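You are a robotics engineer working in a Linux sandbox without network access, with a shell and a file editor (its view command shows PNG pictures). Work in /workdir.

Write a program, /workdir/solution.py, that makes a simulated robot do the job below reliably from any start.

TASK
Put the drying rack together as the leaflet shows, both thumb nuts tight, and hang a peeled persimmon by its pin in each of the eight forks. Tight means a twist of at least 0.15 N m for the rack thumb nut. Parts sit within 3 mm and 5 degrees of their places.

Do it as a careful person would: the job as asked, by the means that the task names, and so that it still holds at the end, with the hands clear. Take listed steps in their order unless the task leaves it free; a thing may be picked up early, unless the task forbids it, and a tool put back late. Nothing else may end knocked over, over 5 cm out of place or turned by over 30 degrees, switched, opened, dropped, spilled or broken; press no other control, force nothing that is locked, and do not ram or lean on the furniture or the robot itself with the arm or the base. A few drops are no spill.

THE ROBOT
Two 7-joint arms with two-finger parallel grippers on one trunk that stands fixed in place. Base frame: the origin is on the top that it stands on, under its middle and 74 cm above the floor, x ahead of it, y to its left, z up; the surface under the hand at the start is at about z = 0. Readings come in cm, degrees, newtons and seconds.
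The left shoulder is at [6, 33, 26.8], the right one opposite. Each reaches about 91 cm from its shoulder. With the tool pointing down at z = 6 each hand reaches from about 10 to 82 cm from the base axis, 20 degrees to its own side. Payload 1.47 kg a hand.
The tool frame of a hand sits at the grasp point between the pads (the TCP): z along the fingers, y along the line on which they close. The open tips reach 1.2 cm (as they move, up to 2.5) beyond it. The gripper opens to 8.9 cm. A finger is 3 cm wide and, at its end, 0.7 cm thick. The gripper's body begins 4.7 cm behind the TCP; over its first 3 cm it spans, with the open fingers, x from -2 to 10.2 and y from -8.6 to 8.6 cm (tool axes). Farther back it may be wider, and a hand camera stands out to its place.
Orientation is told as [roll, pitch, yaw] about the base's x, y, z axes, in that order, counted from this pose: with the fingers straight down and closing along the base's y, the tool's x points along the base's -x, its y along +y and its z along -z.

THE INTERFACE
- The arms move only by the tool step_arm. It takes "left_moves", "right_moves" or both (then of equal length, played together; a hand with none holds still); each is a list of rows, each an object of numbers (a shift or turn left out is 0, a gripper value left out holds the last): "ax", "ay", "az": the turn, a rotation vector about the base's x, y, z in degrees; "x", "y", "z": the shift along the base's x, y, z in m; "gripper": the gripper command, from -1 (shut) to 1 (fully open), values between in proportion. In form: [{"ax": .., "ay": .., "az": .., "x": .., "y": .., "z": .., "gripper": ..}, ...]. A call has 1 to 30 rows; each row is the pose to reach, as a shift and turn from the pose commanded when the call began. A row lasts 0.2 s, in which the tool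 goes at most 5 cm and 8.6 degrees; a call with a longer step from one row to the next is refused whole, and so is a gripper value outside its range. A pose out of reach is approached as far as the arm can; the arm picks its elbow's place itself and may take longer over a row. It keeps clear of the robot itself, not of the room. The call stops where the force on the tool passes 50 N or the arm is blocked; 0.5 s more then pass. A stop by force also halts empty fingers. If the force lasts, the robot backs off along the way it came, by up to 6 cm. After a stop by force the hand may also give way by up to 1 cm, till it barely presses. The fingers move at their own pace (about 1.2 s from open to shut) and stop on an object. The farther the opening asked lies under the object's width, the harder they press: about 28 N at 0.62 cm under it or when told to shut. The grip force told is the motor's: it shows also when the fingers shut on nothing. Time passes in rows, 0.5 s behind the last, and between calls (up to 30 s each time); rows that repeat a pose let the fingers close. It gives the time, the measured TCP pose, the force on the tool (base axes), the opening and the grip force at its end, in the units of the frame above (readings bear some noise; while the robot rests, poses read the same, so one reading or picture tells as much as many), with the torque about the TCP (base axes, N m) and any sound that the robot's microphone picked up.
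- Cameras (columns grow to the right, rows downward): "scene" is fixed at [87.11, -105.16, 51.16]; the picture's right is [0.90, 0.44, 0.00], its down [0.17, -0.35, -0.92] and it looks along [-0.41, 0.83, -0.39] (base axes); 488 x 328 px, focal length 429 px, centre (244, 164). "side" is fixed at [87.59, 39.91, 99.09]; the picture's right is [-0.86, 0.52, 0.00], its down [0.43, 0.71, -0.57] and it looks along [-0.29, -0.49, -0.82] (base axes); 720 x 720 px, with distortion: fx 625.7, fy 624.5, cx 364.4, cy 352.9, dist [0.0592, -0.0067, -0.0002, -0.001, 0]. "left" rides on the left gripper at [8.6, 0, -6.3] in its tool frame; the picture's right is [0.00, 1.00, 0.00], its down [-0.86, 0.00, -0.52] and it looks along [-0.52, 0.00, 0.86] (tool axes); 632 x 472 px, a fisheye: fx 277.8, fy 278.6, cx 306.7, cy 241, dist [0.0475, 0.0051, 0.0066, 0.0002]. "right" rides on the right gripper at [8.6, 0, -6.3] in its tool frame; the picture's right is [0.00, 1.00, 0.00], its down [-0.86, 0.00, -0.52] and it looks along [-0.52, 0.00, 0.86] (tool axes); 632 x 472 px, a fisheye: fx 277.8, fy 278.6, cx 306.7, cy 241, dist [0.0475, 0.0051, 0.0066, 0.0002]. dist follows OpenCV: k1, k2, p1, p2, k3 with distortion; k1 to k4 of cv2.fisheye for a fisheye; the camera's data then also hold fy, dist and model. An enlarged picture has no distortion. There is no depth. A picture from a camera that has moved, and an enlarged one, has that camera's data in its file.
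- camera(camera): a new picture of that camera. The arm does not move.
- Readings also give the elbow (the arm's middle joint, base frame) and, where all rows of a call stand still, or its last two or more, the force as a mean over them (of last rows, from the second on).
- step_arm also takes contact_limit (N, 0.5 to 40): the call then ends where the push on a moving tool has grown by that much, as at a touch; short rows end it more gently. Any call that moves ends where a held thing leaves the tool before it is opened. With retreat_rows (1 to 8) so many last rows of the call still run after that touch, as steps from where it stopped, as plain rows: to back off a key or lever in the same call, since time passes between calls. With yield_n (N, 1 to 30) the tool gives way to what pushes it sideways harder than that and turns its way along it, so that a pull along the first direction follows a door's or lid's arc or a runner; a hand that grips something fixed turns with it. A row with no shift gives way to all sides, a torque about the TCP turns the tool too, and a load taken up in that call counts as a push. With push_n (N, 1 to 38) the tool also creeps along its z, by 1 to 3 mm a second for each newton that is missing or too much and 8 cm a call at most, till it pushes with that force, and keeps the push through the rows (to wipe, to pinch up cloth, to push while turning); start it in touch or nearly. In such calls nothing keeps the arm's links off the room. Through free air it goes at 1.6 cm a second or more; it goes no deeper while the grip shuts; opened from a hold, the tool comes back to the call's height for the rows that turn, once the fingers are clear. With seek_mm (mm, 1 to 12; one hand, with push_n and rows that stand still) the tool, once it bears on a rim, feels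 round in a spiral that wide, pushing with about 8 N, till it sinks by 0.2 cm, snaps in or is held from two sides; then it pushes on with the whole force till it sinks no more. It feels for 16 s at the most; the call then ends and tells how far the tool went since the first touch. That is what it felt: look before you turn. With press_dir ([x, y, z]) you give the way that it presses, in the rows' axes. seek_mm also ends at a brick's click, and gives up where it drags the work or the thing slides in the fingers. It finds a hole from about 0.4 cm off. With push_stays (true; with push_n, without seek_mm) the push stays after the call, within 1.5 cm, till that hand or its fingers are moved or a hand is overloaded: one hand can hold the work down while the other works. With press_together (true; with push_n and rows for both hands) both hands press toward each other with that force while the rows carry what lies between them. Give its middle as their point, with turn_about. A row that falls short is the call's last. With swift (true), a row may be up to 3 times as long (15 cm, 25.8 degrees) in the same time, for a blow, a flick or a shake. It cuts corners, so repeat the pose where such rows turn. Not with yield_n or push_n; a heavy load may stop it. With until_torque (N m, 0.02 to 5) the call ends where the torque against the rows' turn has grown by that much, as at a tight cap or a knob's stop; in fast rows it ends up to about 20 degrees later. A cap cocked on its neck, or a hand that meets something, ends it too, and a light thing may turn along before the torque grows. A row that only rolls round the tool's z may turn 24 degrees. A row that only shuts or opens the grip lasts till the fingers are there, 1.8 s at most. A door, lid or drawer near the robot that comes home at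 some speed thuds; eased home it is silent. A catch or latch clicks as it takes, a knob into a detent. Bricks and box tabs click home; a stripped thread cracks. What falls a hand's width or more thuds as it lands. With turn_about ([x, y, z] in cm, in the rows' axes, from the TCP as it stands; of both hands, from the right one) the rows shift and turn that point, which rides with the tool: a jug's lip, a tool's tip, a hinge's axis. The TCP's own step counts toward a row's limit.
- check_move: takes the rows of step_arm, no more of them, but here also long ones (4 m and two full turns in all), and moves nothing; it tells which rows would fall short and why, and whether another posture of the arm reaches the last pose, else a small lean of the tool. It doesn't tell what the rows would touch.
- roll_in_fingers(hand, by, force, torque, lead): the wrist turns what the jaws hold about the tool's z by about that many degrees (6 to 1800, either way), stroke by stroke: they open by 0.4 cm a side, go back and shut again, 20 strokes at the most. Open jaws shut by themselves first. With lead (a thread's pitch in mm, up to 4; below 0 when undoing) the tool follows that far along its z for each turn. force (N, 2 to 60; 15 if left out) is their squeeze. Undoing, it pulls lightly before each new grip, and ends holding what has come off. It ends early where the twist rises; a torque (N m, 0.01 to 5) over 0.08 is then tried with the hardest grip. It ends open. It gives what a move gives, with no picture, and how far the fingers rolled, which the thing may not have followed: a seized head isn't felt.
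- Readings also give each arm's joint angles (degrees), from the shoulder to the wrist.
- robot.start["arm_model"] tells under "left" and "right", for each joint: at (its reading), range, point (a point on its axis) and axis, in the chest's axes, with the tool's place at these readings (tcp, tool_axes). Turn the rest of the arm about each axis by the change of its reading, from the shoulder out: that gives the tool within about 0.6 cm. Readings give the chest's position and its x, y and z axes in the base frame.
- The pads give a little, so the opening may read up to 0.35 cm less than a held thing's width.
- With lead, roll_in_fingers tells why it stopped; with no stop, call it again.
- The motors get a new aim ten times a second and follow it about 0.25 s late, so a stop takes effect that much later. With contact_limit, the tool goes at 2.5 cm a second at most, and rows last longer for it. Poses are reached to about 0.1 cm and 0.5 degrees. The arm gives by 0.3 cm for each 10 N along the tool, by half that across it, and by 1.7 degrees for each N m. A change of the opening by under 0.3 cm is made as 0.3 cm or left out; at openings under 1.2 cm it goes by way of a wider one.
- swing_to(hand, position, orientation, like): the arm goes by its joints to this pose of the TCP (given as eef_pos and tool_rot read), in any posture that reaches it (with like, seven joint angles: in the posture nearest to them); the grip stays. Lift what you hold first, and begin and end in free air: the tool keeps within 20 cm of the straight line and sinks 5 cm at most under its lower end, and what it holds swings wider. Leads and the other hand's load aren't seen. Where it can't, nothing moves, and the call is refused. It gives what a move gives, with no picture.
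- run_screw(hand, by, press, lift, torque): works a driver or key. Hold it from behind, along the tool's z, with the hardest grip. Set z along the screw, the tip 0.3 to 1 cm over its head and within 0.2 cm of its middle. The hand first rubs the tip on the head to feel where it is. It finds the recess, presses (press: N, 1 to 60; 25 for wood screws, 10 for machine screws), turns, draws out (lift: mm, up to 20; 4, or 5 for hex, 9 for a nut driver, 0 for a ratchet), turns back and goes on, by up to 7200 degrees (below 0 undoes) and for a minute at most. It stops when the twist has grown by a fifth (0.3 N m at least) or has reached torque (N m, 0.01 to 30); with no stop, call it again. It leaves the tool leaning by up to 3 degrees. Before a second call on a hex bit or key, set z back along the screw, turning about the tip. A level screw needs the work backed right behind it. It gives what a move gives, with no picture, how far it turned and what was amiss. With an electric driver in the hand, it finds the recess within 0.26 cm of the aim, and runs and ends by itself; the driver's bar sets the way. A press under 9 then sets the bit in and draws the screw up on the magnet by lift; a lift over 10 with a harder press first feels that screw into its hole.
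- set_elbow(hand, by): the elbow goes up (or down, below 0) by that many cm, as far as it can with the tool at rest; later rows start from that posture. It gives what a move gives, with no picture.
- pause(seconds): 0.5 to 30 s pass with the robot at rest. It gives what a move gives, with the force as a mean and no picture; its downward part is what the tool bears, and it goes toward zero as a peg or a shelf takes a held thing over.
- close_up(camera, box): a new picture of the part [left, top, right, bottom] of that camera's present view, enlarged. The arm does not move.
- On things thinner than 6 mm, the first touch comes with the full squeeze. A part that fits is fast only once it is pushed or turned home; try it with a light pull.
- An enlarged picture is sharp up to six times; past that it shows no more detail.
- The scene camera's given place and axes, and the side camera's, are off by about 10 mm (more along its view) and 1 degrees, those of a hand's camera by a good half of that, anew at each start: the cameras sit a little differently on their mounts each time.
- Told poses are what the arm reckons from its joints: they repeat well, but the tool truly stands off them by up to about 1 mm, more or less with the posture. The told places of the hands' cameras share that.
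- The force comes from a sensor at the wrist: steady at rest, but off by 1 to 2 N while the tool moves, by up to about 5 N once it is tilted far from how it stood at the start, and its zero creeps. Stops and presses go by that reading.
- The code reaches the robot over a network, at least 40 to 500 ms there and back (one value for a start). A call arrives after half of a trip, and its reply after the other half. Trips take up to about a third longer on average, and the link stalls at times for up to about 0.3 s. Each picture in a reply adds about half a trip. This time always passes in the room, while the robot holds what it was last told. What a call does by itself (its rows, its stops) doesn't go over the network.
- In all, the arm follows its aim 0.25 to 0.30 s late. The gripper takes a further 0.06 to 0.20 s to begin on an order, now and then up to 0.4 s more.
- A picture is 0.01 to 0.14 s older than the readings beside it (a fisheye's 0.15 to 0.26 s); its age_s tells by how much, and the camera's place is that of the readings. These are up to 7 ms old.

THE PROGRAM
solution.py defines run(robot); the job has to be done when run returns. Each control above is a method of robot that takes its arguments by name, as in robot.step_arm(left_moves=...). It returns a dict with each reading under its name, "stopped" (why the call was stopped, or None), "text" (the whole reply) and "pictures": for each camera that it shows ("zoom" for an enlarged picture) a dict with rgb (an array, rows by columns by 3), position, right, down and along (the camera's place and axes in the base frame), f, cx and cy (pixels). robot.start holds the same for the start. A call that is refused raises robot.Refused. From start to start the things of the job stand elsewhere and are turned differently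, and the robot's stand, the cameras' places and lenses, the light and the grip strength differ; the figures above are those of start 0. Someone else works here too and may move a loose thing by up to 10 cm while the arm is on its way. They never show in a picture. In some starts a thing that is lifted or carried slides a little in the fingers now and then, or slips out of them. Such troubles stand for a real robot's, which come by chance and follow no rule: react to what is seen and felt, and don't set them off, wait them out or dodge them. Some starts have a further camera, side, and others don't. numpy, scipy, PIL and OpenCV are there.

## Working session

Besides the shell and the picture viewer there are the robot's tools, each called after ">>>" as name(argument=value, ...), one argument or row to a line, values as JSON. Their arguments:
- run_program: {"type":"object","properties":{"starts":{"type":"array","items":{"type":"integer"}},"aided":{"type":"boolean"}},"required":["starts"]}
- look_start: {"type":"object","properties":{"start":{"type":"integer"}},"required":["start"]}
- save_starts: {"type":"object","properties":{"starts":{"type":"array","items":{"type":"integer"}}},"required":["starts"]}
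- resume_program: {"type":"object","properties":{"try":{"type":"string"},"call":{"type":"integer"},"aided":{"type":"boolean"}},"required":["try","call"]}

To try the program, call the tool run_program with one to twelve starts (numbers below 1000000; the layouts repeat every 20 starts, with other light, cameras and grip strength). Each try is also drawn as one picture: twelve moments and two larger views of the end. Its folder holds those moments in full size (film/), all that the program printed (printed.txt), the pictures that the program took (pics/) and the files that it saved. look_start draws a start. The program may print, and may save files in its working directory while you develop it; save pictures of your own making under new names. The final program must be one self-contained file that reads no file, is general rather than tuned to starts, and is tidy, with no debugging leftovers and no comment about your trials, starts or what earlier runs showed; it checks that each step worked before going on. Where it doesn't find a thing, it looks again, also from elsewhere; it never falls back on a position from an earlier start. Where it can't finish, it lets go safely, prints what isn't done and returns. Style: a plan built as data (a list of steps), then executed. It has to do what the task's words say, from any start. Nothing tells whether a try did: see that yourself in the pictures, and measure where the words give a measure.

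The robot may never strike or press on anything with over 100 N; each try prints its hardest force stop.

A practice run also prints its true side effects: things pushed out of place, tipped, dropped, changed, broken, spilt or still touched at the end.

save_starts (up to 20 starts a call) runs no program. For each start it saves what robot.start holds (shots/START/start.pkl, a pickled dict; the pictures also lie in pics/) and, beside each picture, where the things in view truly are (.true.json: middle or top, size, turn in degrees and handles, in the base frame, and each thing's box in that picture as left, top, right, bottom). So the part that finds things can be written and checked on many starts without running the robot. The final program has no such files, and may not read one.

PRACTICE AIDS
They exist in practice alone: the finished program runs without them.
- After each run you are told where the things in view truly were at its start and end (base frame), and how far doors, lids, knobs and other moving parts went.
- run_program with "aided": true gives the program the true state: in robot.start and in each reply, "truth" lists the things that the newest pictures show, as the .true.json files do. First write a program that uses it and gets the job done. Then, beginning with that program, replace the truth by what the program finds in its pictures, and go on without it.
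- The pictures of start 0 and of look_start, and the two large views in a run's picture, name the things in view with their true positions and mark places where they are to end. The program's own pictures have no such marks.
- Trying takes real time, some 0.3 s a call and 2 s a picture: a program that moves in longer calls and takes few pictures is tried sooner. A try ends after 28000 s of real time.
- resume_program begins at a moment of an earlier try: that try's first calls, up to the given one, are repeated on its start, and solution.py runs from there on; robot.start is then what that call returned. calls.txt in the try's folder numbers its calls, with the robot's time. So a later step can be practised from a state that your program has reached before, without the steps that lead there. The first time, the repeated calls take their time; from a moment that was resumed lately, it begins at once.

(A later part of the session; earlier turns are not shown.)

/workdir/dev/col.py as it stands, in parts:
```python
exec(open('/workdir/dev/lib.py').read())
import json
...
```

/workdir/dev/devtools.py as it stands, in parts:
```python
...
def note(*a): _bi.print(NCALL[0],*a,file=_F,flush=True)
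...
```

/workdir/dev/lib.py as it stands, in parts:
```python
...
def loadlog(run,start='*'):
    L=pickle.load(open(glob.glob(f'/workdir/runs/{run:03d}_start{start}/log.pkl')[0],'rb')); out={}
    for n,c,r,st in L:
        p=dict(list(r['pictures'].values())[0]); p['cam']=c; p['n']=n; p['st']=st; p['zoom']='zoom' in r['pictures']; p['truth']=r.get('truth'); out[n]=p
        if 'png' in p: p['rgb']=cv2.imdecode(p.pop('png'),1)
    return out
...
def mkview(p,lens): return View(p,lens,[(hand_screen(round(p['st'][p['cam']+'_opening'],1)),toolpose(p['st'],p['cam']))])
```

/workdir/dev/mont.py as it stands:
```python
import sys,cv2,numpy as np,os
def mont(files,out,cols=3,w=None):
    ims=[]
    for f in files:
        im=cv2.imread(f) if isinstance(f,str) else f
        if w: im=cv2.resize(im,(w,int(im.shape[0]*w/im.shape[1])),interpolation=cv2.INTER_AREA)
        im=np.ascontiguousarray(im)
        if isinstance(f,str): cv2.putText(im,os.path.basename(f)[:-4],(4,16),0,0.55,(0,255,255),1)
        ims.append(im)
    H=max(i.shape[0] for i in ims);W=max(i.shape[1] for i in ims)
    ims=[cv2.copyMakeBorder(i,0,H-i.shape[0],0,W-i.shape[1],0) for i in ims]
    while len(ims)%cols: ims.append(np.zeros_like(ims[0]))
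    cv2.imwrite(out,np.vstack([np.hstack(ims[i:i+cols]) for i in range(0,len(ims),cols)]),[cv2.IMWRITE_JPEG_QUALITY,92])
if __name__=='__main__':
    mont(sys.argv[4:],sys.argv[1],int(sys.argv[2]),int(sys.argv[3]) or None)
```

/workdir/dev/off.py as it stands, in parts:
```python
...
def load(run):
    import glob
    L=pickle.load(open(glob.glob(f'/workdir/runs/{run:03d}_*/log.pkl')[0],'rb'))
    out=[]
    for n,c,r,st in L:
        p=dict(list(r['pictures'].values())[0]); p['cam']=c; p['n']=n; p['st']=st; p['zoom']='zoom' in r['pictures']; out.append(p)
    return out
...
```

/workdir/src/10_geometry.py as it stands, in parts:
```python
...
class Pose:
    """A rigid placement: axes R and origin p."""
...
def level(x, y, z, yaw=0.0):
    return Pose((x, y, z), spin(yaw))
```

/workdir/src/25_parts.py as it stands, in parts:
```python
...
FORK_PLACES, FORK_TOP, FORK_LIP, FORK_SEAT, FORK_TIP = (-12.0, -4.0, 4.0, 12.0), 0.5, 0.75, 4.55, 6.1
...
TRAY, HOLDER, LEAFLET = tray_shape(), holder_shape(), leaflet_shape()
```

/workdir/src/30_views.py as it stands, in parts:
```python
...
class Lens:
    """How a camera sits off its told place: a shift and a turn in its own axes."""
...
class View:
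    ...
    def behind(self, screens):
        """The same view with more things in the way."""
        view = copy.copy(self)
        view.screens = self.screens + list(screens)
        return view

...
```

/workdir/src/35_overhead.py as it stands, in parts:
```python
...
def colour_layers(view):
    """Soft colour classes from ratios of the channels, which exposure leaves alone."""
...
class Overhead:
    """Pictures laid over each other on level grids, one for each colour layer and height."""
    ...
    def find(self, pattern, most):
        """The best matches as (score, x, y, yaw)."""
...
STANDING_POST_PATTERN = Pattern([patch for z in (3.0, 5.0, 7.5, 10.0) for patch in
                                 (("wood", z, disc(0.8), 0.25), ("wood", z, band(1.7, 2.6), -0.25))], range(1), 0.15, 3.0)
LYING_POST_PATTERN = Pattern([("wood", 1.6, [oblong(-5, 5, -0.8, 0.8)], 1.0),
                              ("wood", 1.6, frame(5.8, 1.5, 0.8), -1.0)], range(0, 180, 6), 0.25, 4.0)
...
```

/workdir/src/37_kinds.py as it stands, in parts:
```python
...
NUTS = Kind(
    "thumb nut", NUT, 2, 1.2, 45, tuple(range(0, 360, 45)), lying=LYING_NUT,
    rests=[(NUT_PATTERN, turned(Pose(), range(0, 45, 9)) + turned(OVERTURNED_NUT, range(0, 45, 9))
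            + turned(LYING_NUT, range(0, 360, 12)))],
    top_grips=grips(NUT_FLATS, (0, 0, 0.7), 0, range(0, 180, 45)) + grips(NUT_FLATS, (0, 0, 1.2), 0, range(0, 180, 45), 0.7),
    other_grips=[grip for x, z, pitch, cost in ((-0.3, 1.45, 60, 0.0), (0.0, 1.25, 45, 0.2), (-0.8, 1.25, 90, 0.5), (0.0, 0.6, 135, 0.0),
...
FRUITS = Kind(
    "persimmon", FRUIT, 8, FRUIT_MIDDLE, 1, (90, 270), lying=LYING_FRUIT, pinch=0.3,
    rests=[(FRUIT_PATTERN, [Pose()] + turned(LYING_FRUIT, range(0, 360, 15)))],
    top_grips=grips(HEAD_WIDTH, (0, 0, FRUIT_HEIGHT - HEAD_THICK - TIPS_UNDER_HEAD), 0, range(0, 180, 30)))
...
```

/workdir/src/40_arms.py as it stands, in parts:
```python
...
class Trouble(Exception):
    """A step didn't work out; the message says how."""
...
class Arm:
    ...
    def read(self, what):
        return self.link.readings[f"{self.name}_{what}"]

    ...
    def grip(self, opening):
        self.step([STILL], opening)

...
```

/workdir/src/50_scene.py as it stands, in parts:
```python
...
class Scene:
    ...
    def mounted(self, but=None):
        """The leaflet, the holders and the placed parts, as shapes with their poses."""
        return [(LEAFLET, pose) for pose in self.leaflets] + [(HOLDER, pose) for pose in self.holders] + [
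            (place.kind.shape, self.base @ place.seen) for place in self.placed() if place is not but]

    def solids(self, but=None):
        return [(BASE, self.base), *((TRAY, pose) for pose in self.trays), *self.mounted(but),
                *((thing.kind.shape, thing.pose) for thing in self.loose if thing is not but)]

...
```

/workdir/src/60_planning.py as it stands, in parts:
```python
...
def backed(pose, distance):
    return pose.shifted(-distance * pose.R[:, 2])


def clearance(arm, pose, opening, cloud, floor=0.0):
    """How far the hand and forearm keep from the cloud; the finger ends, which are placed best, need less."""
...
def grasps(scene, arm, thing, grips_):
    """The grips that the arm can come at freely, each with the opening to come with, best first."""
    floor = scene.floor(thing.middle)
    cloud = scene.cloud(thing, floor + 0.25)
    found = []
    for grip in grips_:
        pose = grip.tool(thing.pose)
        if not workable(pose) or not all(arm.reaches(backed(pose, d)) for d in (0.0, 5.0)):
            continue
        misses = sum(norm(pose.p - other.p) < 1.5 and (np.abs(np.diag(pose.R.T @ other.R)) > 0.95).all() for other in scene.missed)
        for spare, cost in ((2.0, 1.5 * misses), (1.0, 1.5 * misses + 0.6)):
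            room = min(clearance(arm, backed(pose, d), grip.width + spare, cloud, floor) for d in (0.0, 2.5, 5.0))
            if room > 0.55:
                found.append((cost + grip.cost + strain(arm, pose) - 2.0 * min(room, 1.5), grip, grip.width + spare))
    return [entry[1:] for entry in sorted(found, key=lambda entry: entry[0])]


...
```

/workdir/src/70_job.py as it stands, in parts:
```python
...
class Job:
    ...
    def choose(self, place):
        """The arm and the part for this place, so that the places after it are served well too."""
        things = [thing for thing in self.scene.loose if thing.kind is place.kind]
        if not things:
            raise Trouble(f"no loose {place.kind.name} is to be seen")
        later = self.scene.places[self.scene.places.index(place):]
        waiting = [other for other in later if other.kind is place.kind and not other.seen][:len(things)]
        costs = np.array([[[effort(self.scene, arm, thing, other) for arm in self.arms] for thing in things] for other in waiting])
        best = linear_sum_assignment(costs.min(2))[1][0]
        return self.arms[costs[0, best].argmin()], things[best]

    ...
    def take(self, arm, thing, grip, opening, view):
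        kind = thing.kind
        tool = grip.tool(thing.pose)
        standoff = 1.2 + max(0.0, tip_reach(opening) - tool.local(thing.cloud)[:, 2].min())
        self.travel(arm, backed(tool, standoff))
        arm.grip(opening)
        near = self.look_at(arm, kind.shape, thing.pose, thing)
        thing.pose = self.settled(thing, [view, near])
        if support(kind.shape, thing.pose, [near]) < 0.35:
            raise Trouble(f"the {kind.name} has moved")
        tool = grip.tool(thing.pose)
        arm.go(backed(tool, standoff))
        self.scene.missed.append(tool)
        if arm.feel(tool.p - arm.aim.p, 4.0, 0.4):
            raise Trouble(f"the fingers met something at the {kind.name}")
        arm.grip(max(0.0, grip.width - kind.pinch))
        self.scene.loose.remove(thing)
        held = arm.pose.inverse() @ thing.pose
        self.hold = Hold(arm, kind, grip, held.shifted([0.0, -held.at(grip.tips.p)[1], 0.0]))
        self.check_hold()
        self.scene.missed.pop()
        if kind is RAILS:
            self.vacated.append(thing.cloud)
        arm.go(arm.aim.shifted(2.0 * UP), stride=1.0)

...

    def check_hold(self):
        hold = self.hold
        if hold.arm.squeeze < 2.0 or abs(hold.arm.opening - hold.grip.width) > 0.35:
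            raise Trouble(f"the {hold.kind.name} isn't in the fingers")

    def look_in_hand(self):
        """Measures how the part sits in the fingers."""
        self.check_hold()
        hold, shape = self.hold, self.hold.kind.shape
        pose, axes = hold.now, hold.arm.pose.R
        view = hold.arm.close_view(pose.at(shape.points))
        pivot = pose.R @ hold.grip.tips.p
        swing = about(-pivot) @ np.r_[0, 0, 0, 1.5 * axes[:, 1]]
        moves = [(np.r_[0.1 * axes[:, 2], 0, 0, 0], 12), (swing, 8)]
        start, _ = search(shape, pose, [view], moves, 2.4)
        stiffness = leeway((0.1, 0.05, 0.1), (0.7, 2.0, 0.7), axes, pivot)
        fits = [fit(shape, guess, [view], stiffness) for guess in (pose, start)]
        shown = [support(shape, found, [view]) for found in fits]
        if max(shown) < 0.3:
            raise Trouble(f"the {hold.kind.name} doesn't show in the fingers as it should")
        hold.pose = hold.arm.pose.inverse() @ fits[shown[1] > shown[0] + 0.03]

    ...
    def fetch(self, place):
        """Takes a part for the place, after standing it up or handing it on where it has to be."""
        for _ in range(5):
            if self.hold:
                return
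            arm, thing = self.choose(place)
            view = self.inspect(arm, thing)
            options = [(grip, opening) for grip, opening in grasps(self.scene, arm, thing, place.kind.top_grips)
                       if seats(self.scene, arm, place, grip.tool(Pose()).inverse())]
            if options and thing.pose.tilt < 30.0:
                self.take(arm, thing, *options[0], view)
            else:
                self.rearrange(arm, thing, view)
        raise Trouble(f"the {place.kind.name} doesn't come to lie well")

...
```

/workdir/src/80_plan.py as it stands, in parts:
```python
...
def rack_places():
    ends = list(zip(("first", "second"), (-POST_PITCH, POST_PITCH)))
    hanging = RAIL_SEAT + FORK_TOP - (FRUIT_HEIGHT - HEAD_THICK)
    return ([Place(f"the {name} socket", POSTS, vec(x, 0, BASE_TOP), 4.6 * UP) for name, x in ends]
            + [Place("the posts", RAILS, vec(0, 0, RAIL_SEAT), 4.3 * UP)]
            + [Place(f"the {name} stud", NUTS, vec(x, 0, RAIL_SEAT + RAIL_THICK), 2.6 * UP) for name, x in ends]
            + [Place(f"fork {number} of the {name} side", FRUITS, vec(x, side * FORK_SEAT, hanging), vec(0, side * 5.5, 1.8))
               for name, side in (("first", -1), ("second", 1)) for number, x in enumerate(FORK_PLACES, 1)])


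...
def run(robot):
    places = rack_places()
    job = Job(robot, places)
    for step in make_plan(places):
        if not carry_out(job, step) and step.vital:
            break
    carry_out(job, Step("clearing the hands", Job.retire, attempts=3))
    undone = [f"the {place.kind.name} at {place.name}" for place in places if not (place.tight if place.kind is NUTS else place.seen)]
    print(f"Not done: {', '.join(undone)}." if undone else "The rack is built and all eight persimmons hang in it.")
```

View /tmp/v/a.png

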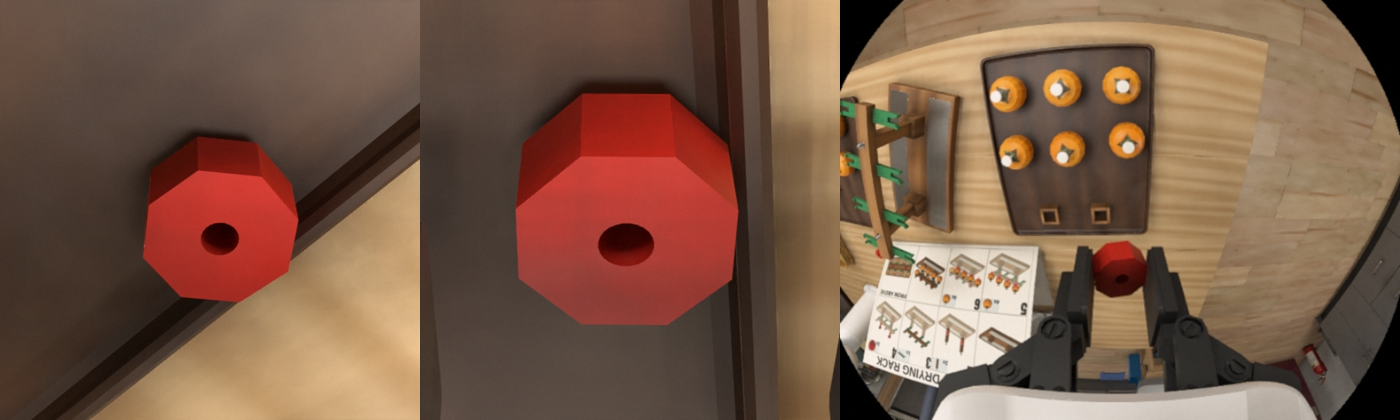

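```bash
cd /workdir; cat >> dev/lib.py <<'E'
def loadfits(run,start): return pickle.load(open(f'/workdir/runs/{run:03d}_start{start}/fits.pkl','rb'))
def lenses(run,start):
    F=[f for f in loadfits(run,start) if f[1]=='lens'][-2:]; out={}
    for c,f in zip(('left','right'),F): out[c]=Lens(); out[c].offset=Pose(f[2],f[3])
    return out
E
for s in 2 7 8 10 13 17; do grep " loose" runs/019_start$s/log.txt | head -4 | tr '|' '\n' | grep -E "post" | tr '\n' '|'; echo; done
python3 - <<'E'
exec(open('/workdir/dev/lib.py').read())
L=loadlog(19,2); lens=lenses(19,2)
for lo,hi in ((0,30),(58,74),(102,118)):
  V=[mkview(p,lens[p['cam']]) for n,p in L.items() if lo<n<hi and not p['zoom']]
  for hold in (0,1):
    sc=[(HOLDER,level(41.5,y,.5)) for y in (-42.5,-33.5)]*hold+[(LEAFLET,level(24.2,-6.5,0,92))]
    o=Overhead([v.behind(sc) for v in V]); print(lo,hold,len(V),[np.round(f,2).tolist() for f in o.find(STANDING_POST_PATTERN,3)],[np.round(f,2).tolist() for f in o.find(LYING_POST_PATTERN,3)])
cv2.imwrite('/tmp/v/a.png',np.vstack([np.hstack([v.rgb[:,:,::-1] for v in V[:2]]),np.hstack([cv2.cvtColor(np.uint8(colour_layers(v)['wood']*255),8) for v in V[:2]])]))
E
```

```text
 post [ 41.5 -33.4   5.7] t1 m0.32 | post [ 41.5 -42.4   5.7] t1 m0.31| post [58.1 -8.4  7.2] t1 m0.32 | post [22.6 44.1  1.3] t89 m0.13| post [56.5 -3.5  2.7] t88 m0.09| post [ 41.5 -34.    5.8] t0 m0.08|
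 post [ 41.6 -34.1   5.6] t0 m0.30 | post [ 42.1 -43.2   5.6] t0 m0.30|
 post [ 41.2 -41.6   5.7] t1 m0.31 | post [ 42.3 -32.7   5.7] t1 m0.30|
 post [ 41.7 -41.7   5.8] t0 m0.28 | post [ 42.3 -32.7   5.8] t0 m0.27|
 post [ 42.4 -47.7   5.7] t0 m0.20 | post [ 42.1 -38.8   5.7] t1 m0.19|
 post [ 42.1 -51.8   5.8] t1 m0.28 | post [ 42.4 -42.8   5.7] t1 m0.25| post [ 44.6 -18.6   7.2] t0 m0.17|
0 0 6 [[0.58, 41.6, -33.6, 0.0], [0.58, 42.0, -42.4, 0.0], [0.19, 45.2, -3.2, 0.0]] [[0.44, 42.4, 27.6, 0.0], [0.44, 38.8, -41.6, 162.0], [0.4, 46.4, 27.2, 0.0]]
0 1 6 [[0.19, 45.2, -3.2, 0.0], [0.17, 39.6, -34.0, 0.0], [0.17, 39.6, -42.4, 0.0]] [[0.44, 42.4, 27.6, 0.0], [0.4, 46.4, 27.2, 0.0], [0.39, 50.4, 27.6, 0.0]]
58 0 6 [[0.6, 41.6, -33.6, 0.0], [0.5, 58.0, -8.4, 0.0], [0.19, 45.2, -3.2, 0.0]] [[0.44, 42.8, 27.6, 0.0], [0.4, 50.0, 27.6, 0.0], [0.38, 38.8, -34.4, 12.0]]
58 1 6 [[0.5, 58.0, -8.4, 0.0], [0.19, 45.2, -3.2, 0.0], [0.16, 50.0, 27.2, 0.0]] [[0.44, 42.8, 27.6, 0.0], [0.4, 50.0, 27.6, 0.0], [0.37, 43.2, -4.0, 168.0]]
102 0 6 [[0.58, 41.6, -33.6, 0.0], [0.41, 60.0, -5.2, 0.0], [0.19, 45.2, -3.2, 0.0]] [[0.44, 42.8, 27.2, 0.0], [0.4, 46.8, 27.6, 0.0], [0.37, 43.2, -4.0, 168.0]]
102 1 6 [[0.41, 60.0, -5.2, 0.0], [0.19, 45.2, -3.2, 0.0], [0.16, 49.6, 27.2, 0.0]] [[0.44, 42.8, 27.2, 0.0], [0.4, 46.8, 27.6, 0.0], [0.37, 43.2, -4.0, 168.0]]
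```

View /tmp/v/a.png

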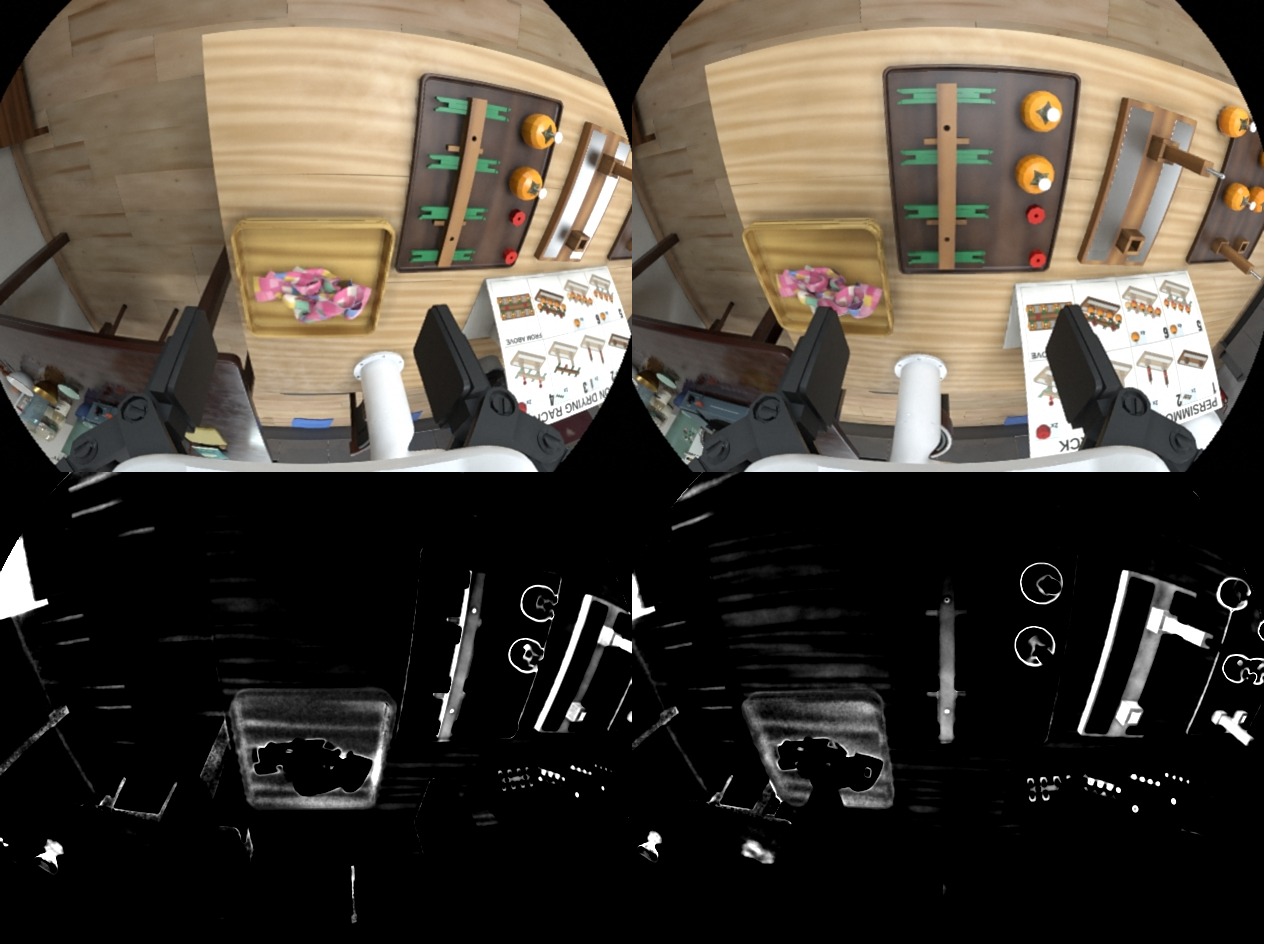

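```bash
cd /workdir; cat > dev/ed.py <<'E'
def sub(f,a,b,n=1):
    f='/workdir/src/'+f if '/' not in f else f
    s=open(f).read(); assert s.count(a)>=1,(f,a); open(f,'w').write(s.replace(a,b) if n==0 else s.replace(a,b,n))
def between_(f,a,b,new):
    f='/workdir/src/'+f if '/' not in f else f
    s=open(f).read(); i=s.index(a); j=s.index(b,i) if b else len(s); open(f,'w').write(s[:i]+new+s[j:])
E
python3 - <<'E'
exec(open('/workdir/dev/ed.py').read())
f='50_scene.py'
sub(f,'''        """The leaflet, the holders and the placed parts, as shapes with their poses."""
        return [(LEAFLET, pose) for pose in self.leaflets] + [(HOLDER, pose) for pose in self.holders] + [''','''        """The leaflet and the placed parts, as shapes with their poses."""
        return [(LEAFLET, pose) for pose in self.leaflets] + [''')
sub(f,'''*((TRAY, pose) for pose in self.trays), *self.mounted(but),
                *(''','''*((TRAY, pose) for pose in self.trays), *((HOLDER, pose) for pose in self.holders),
                *self.mounted(but), *(''')
f='60_planning.py'
sub(f,'''            room = min(clearance(arm, backed(pose, d), grip.width + spare, cloud, floor) for d in (0.0, 2.5, 5.0))
''','''            room = min(clearance(arm, backed(pose, d), grip.width + share * spare, cloud, floor)
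                       for d, share in ((0.0, 0.0), (0.0, 1.0), (2.5, 1.0), (5.0, 1.0)))
''')
f='70_job.py'
sub(f,'''        self.check_hold()
        self.scene.missed.pop()''','''        if not self.still_held():
            self.hold = None
            arm.grip(opening)
            raise Trouble(f"the fingers didn't close on the {kind.name}")
        self.scene.missed.pop()''')
between_(f,'    def check_hold(self):','    def look_in_hand','''    def still_held(self):
        arm = self.hold.arm
        return arm.squeeze > 2.0 and abs(arm.opening - self.hold.grip.width) < 0.35

    def check_hold(self):
        if not self.still_held():
            raise Trouble(f"the {self.hold.kind.name} isn't in the fingers")

''')
sub(f,'''        if self.hold:
            try:
                self.check_hold()
            except Trouble:
                self.hold = None
''','''        if self.hold and not self.still_held():
            self.hold = None
''')
sub(f,'''        return self.arms[costs[0, best].argmin()], things[best]''','''        return [self.arms[i] for i in costs[0, best].argsort()], things[best]''')
sub(f,'''            arm, thing = self.choose(place)
''','''            arms, thing = self.choose(place)
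            arm = next((arm for arm in arms if grasps(self.scene, arm, thing, place.kind.top_grips + place.kind.other_grips)), arms[0])
''')
sub('80_plan.py','''    undone = [f"the {place.kind.name} at {place.name}" for place in places if not (place.tight if place.kind is NUTS else place.seen)]
    print(f"Not done: {', '.join(undone)}." if undone else "The rack is built and all eight persimmons hang in it.")''','''    undone = [place for place in places if not (place.tight if place.kind is NUTS else place.seen)]
    for kind, group in itertools.groupby(undone, lambda place: place.kind):
        print(f"Not done: the {kind.name} at {', '.join(place.name for place in group)}.")
    if not undone:
        print("The rack is built and all eight persimmons hang in it.")''')
sub('80_plan.py','f"fork {number} of the {name} side", FRUITS','f"fork {number}", FRUITS')
sub('80_plan.py','''               for name, side in (("first", -1), ("second", 1)) for number, x in enumerate(FORK_PLACES, 1)])''','''               for number, (side, x) in enumerate(itertools.product((-1, 1), FORK_PLACES), 1)])''')
E
cat >> dev/devtools.py <<'E'
def print(*a): note('PRINT',*a)
E
dev/mk.sh dev/trace.py
```

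```text
(no output)
```

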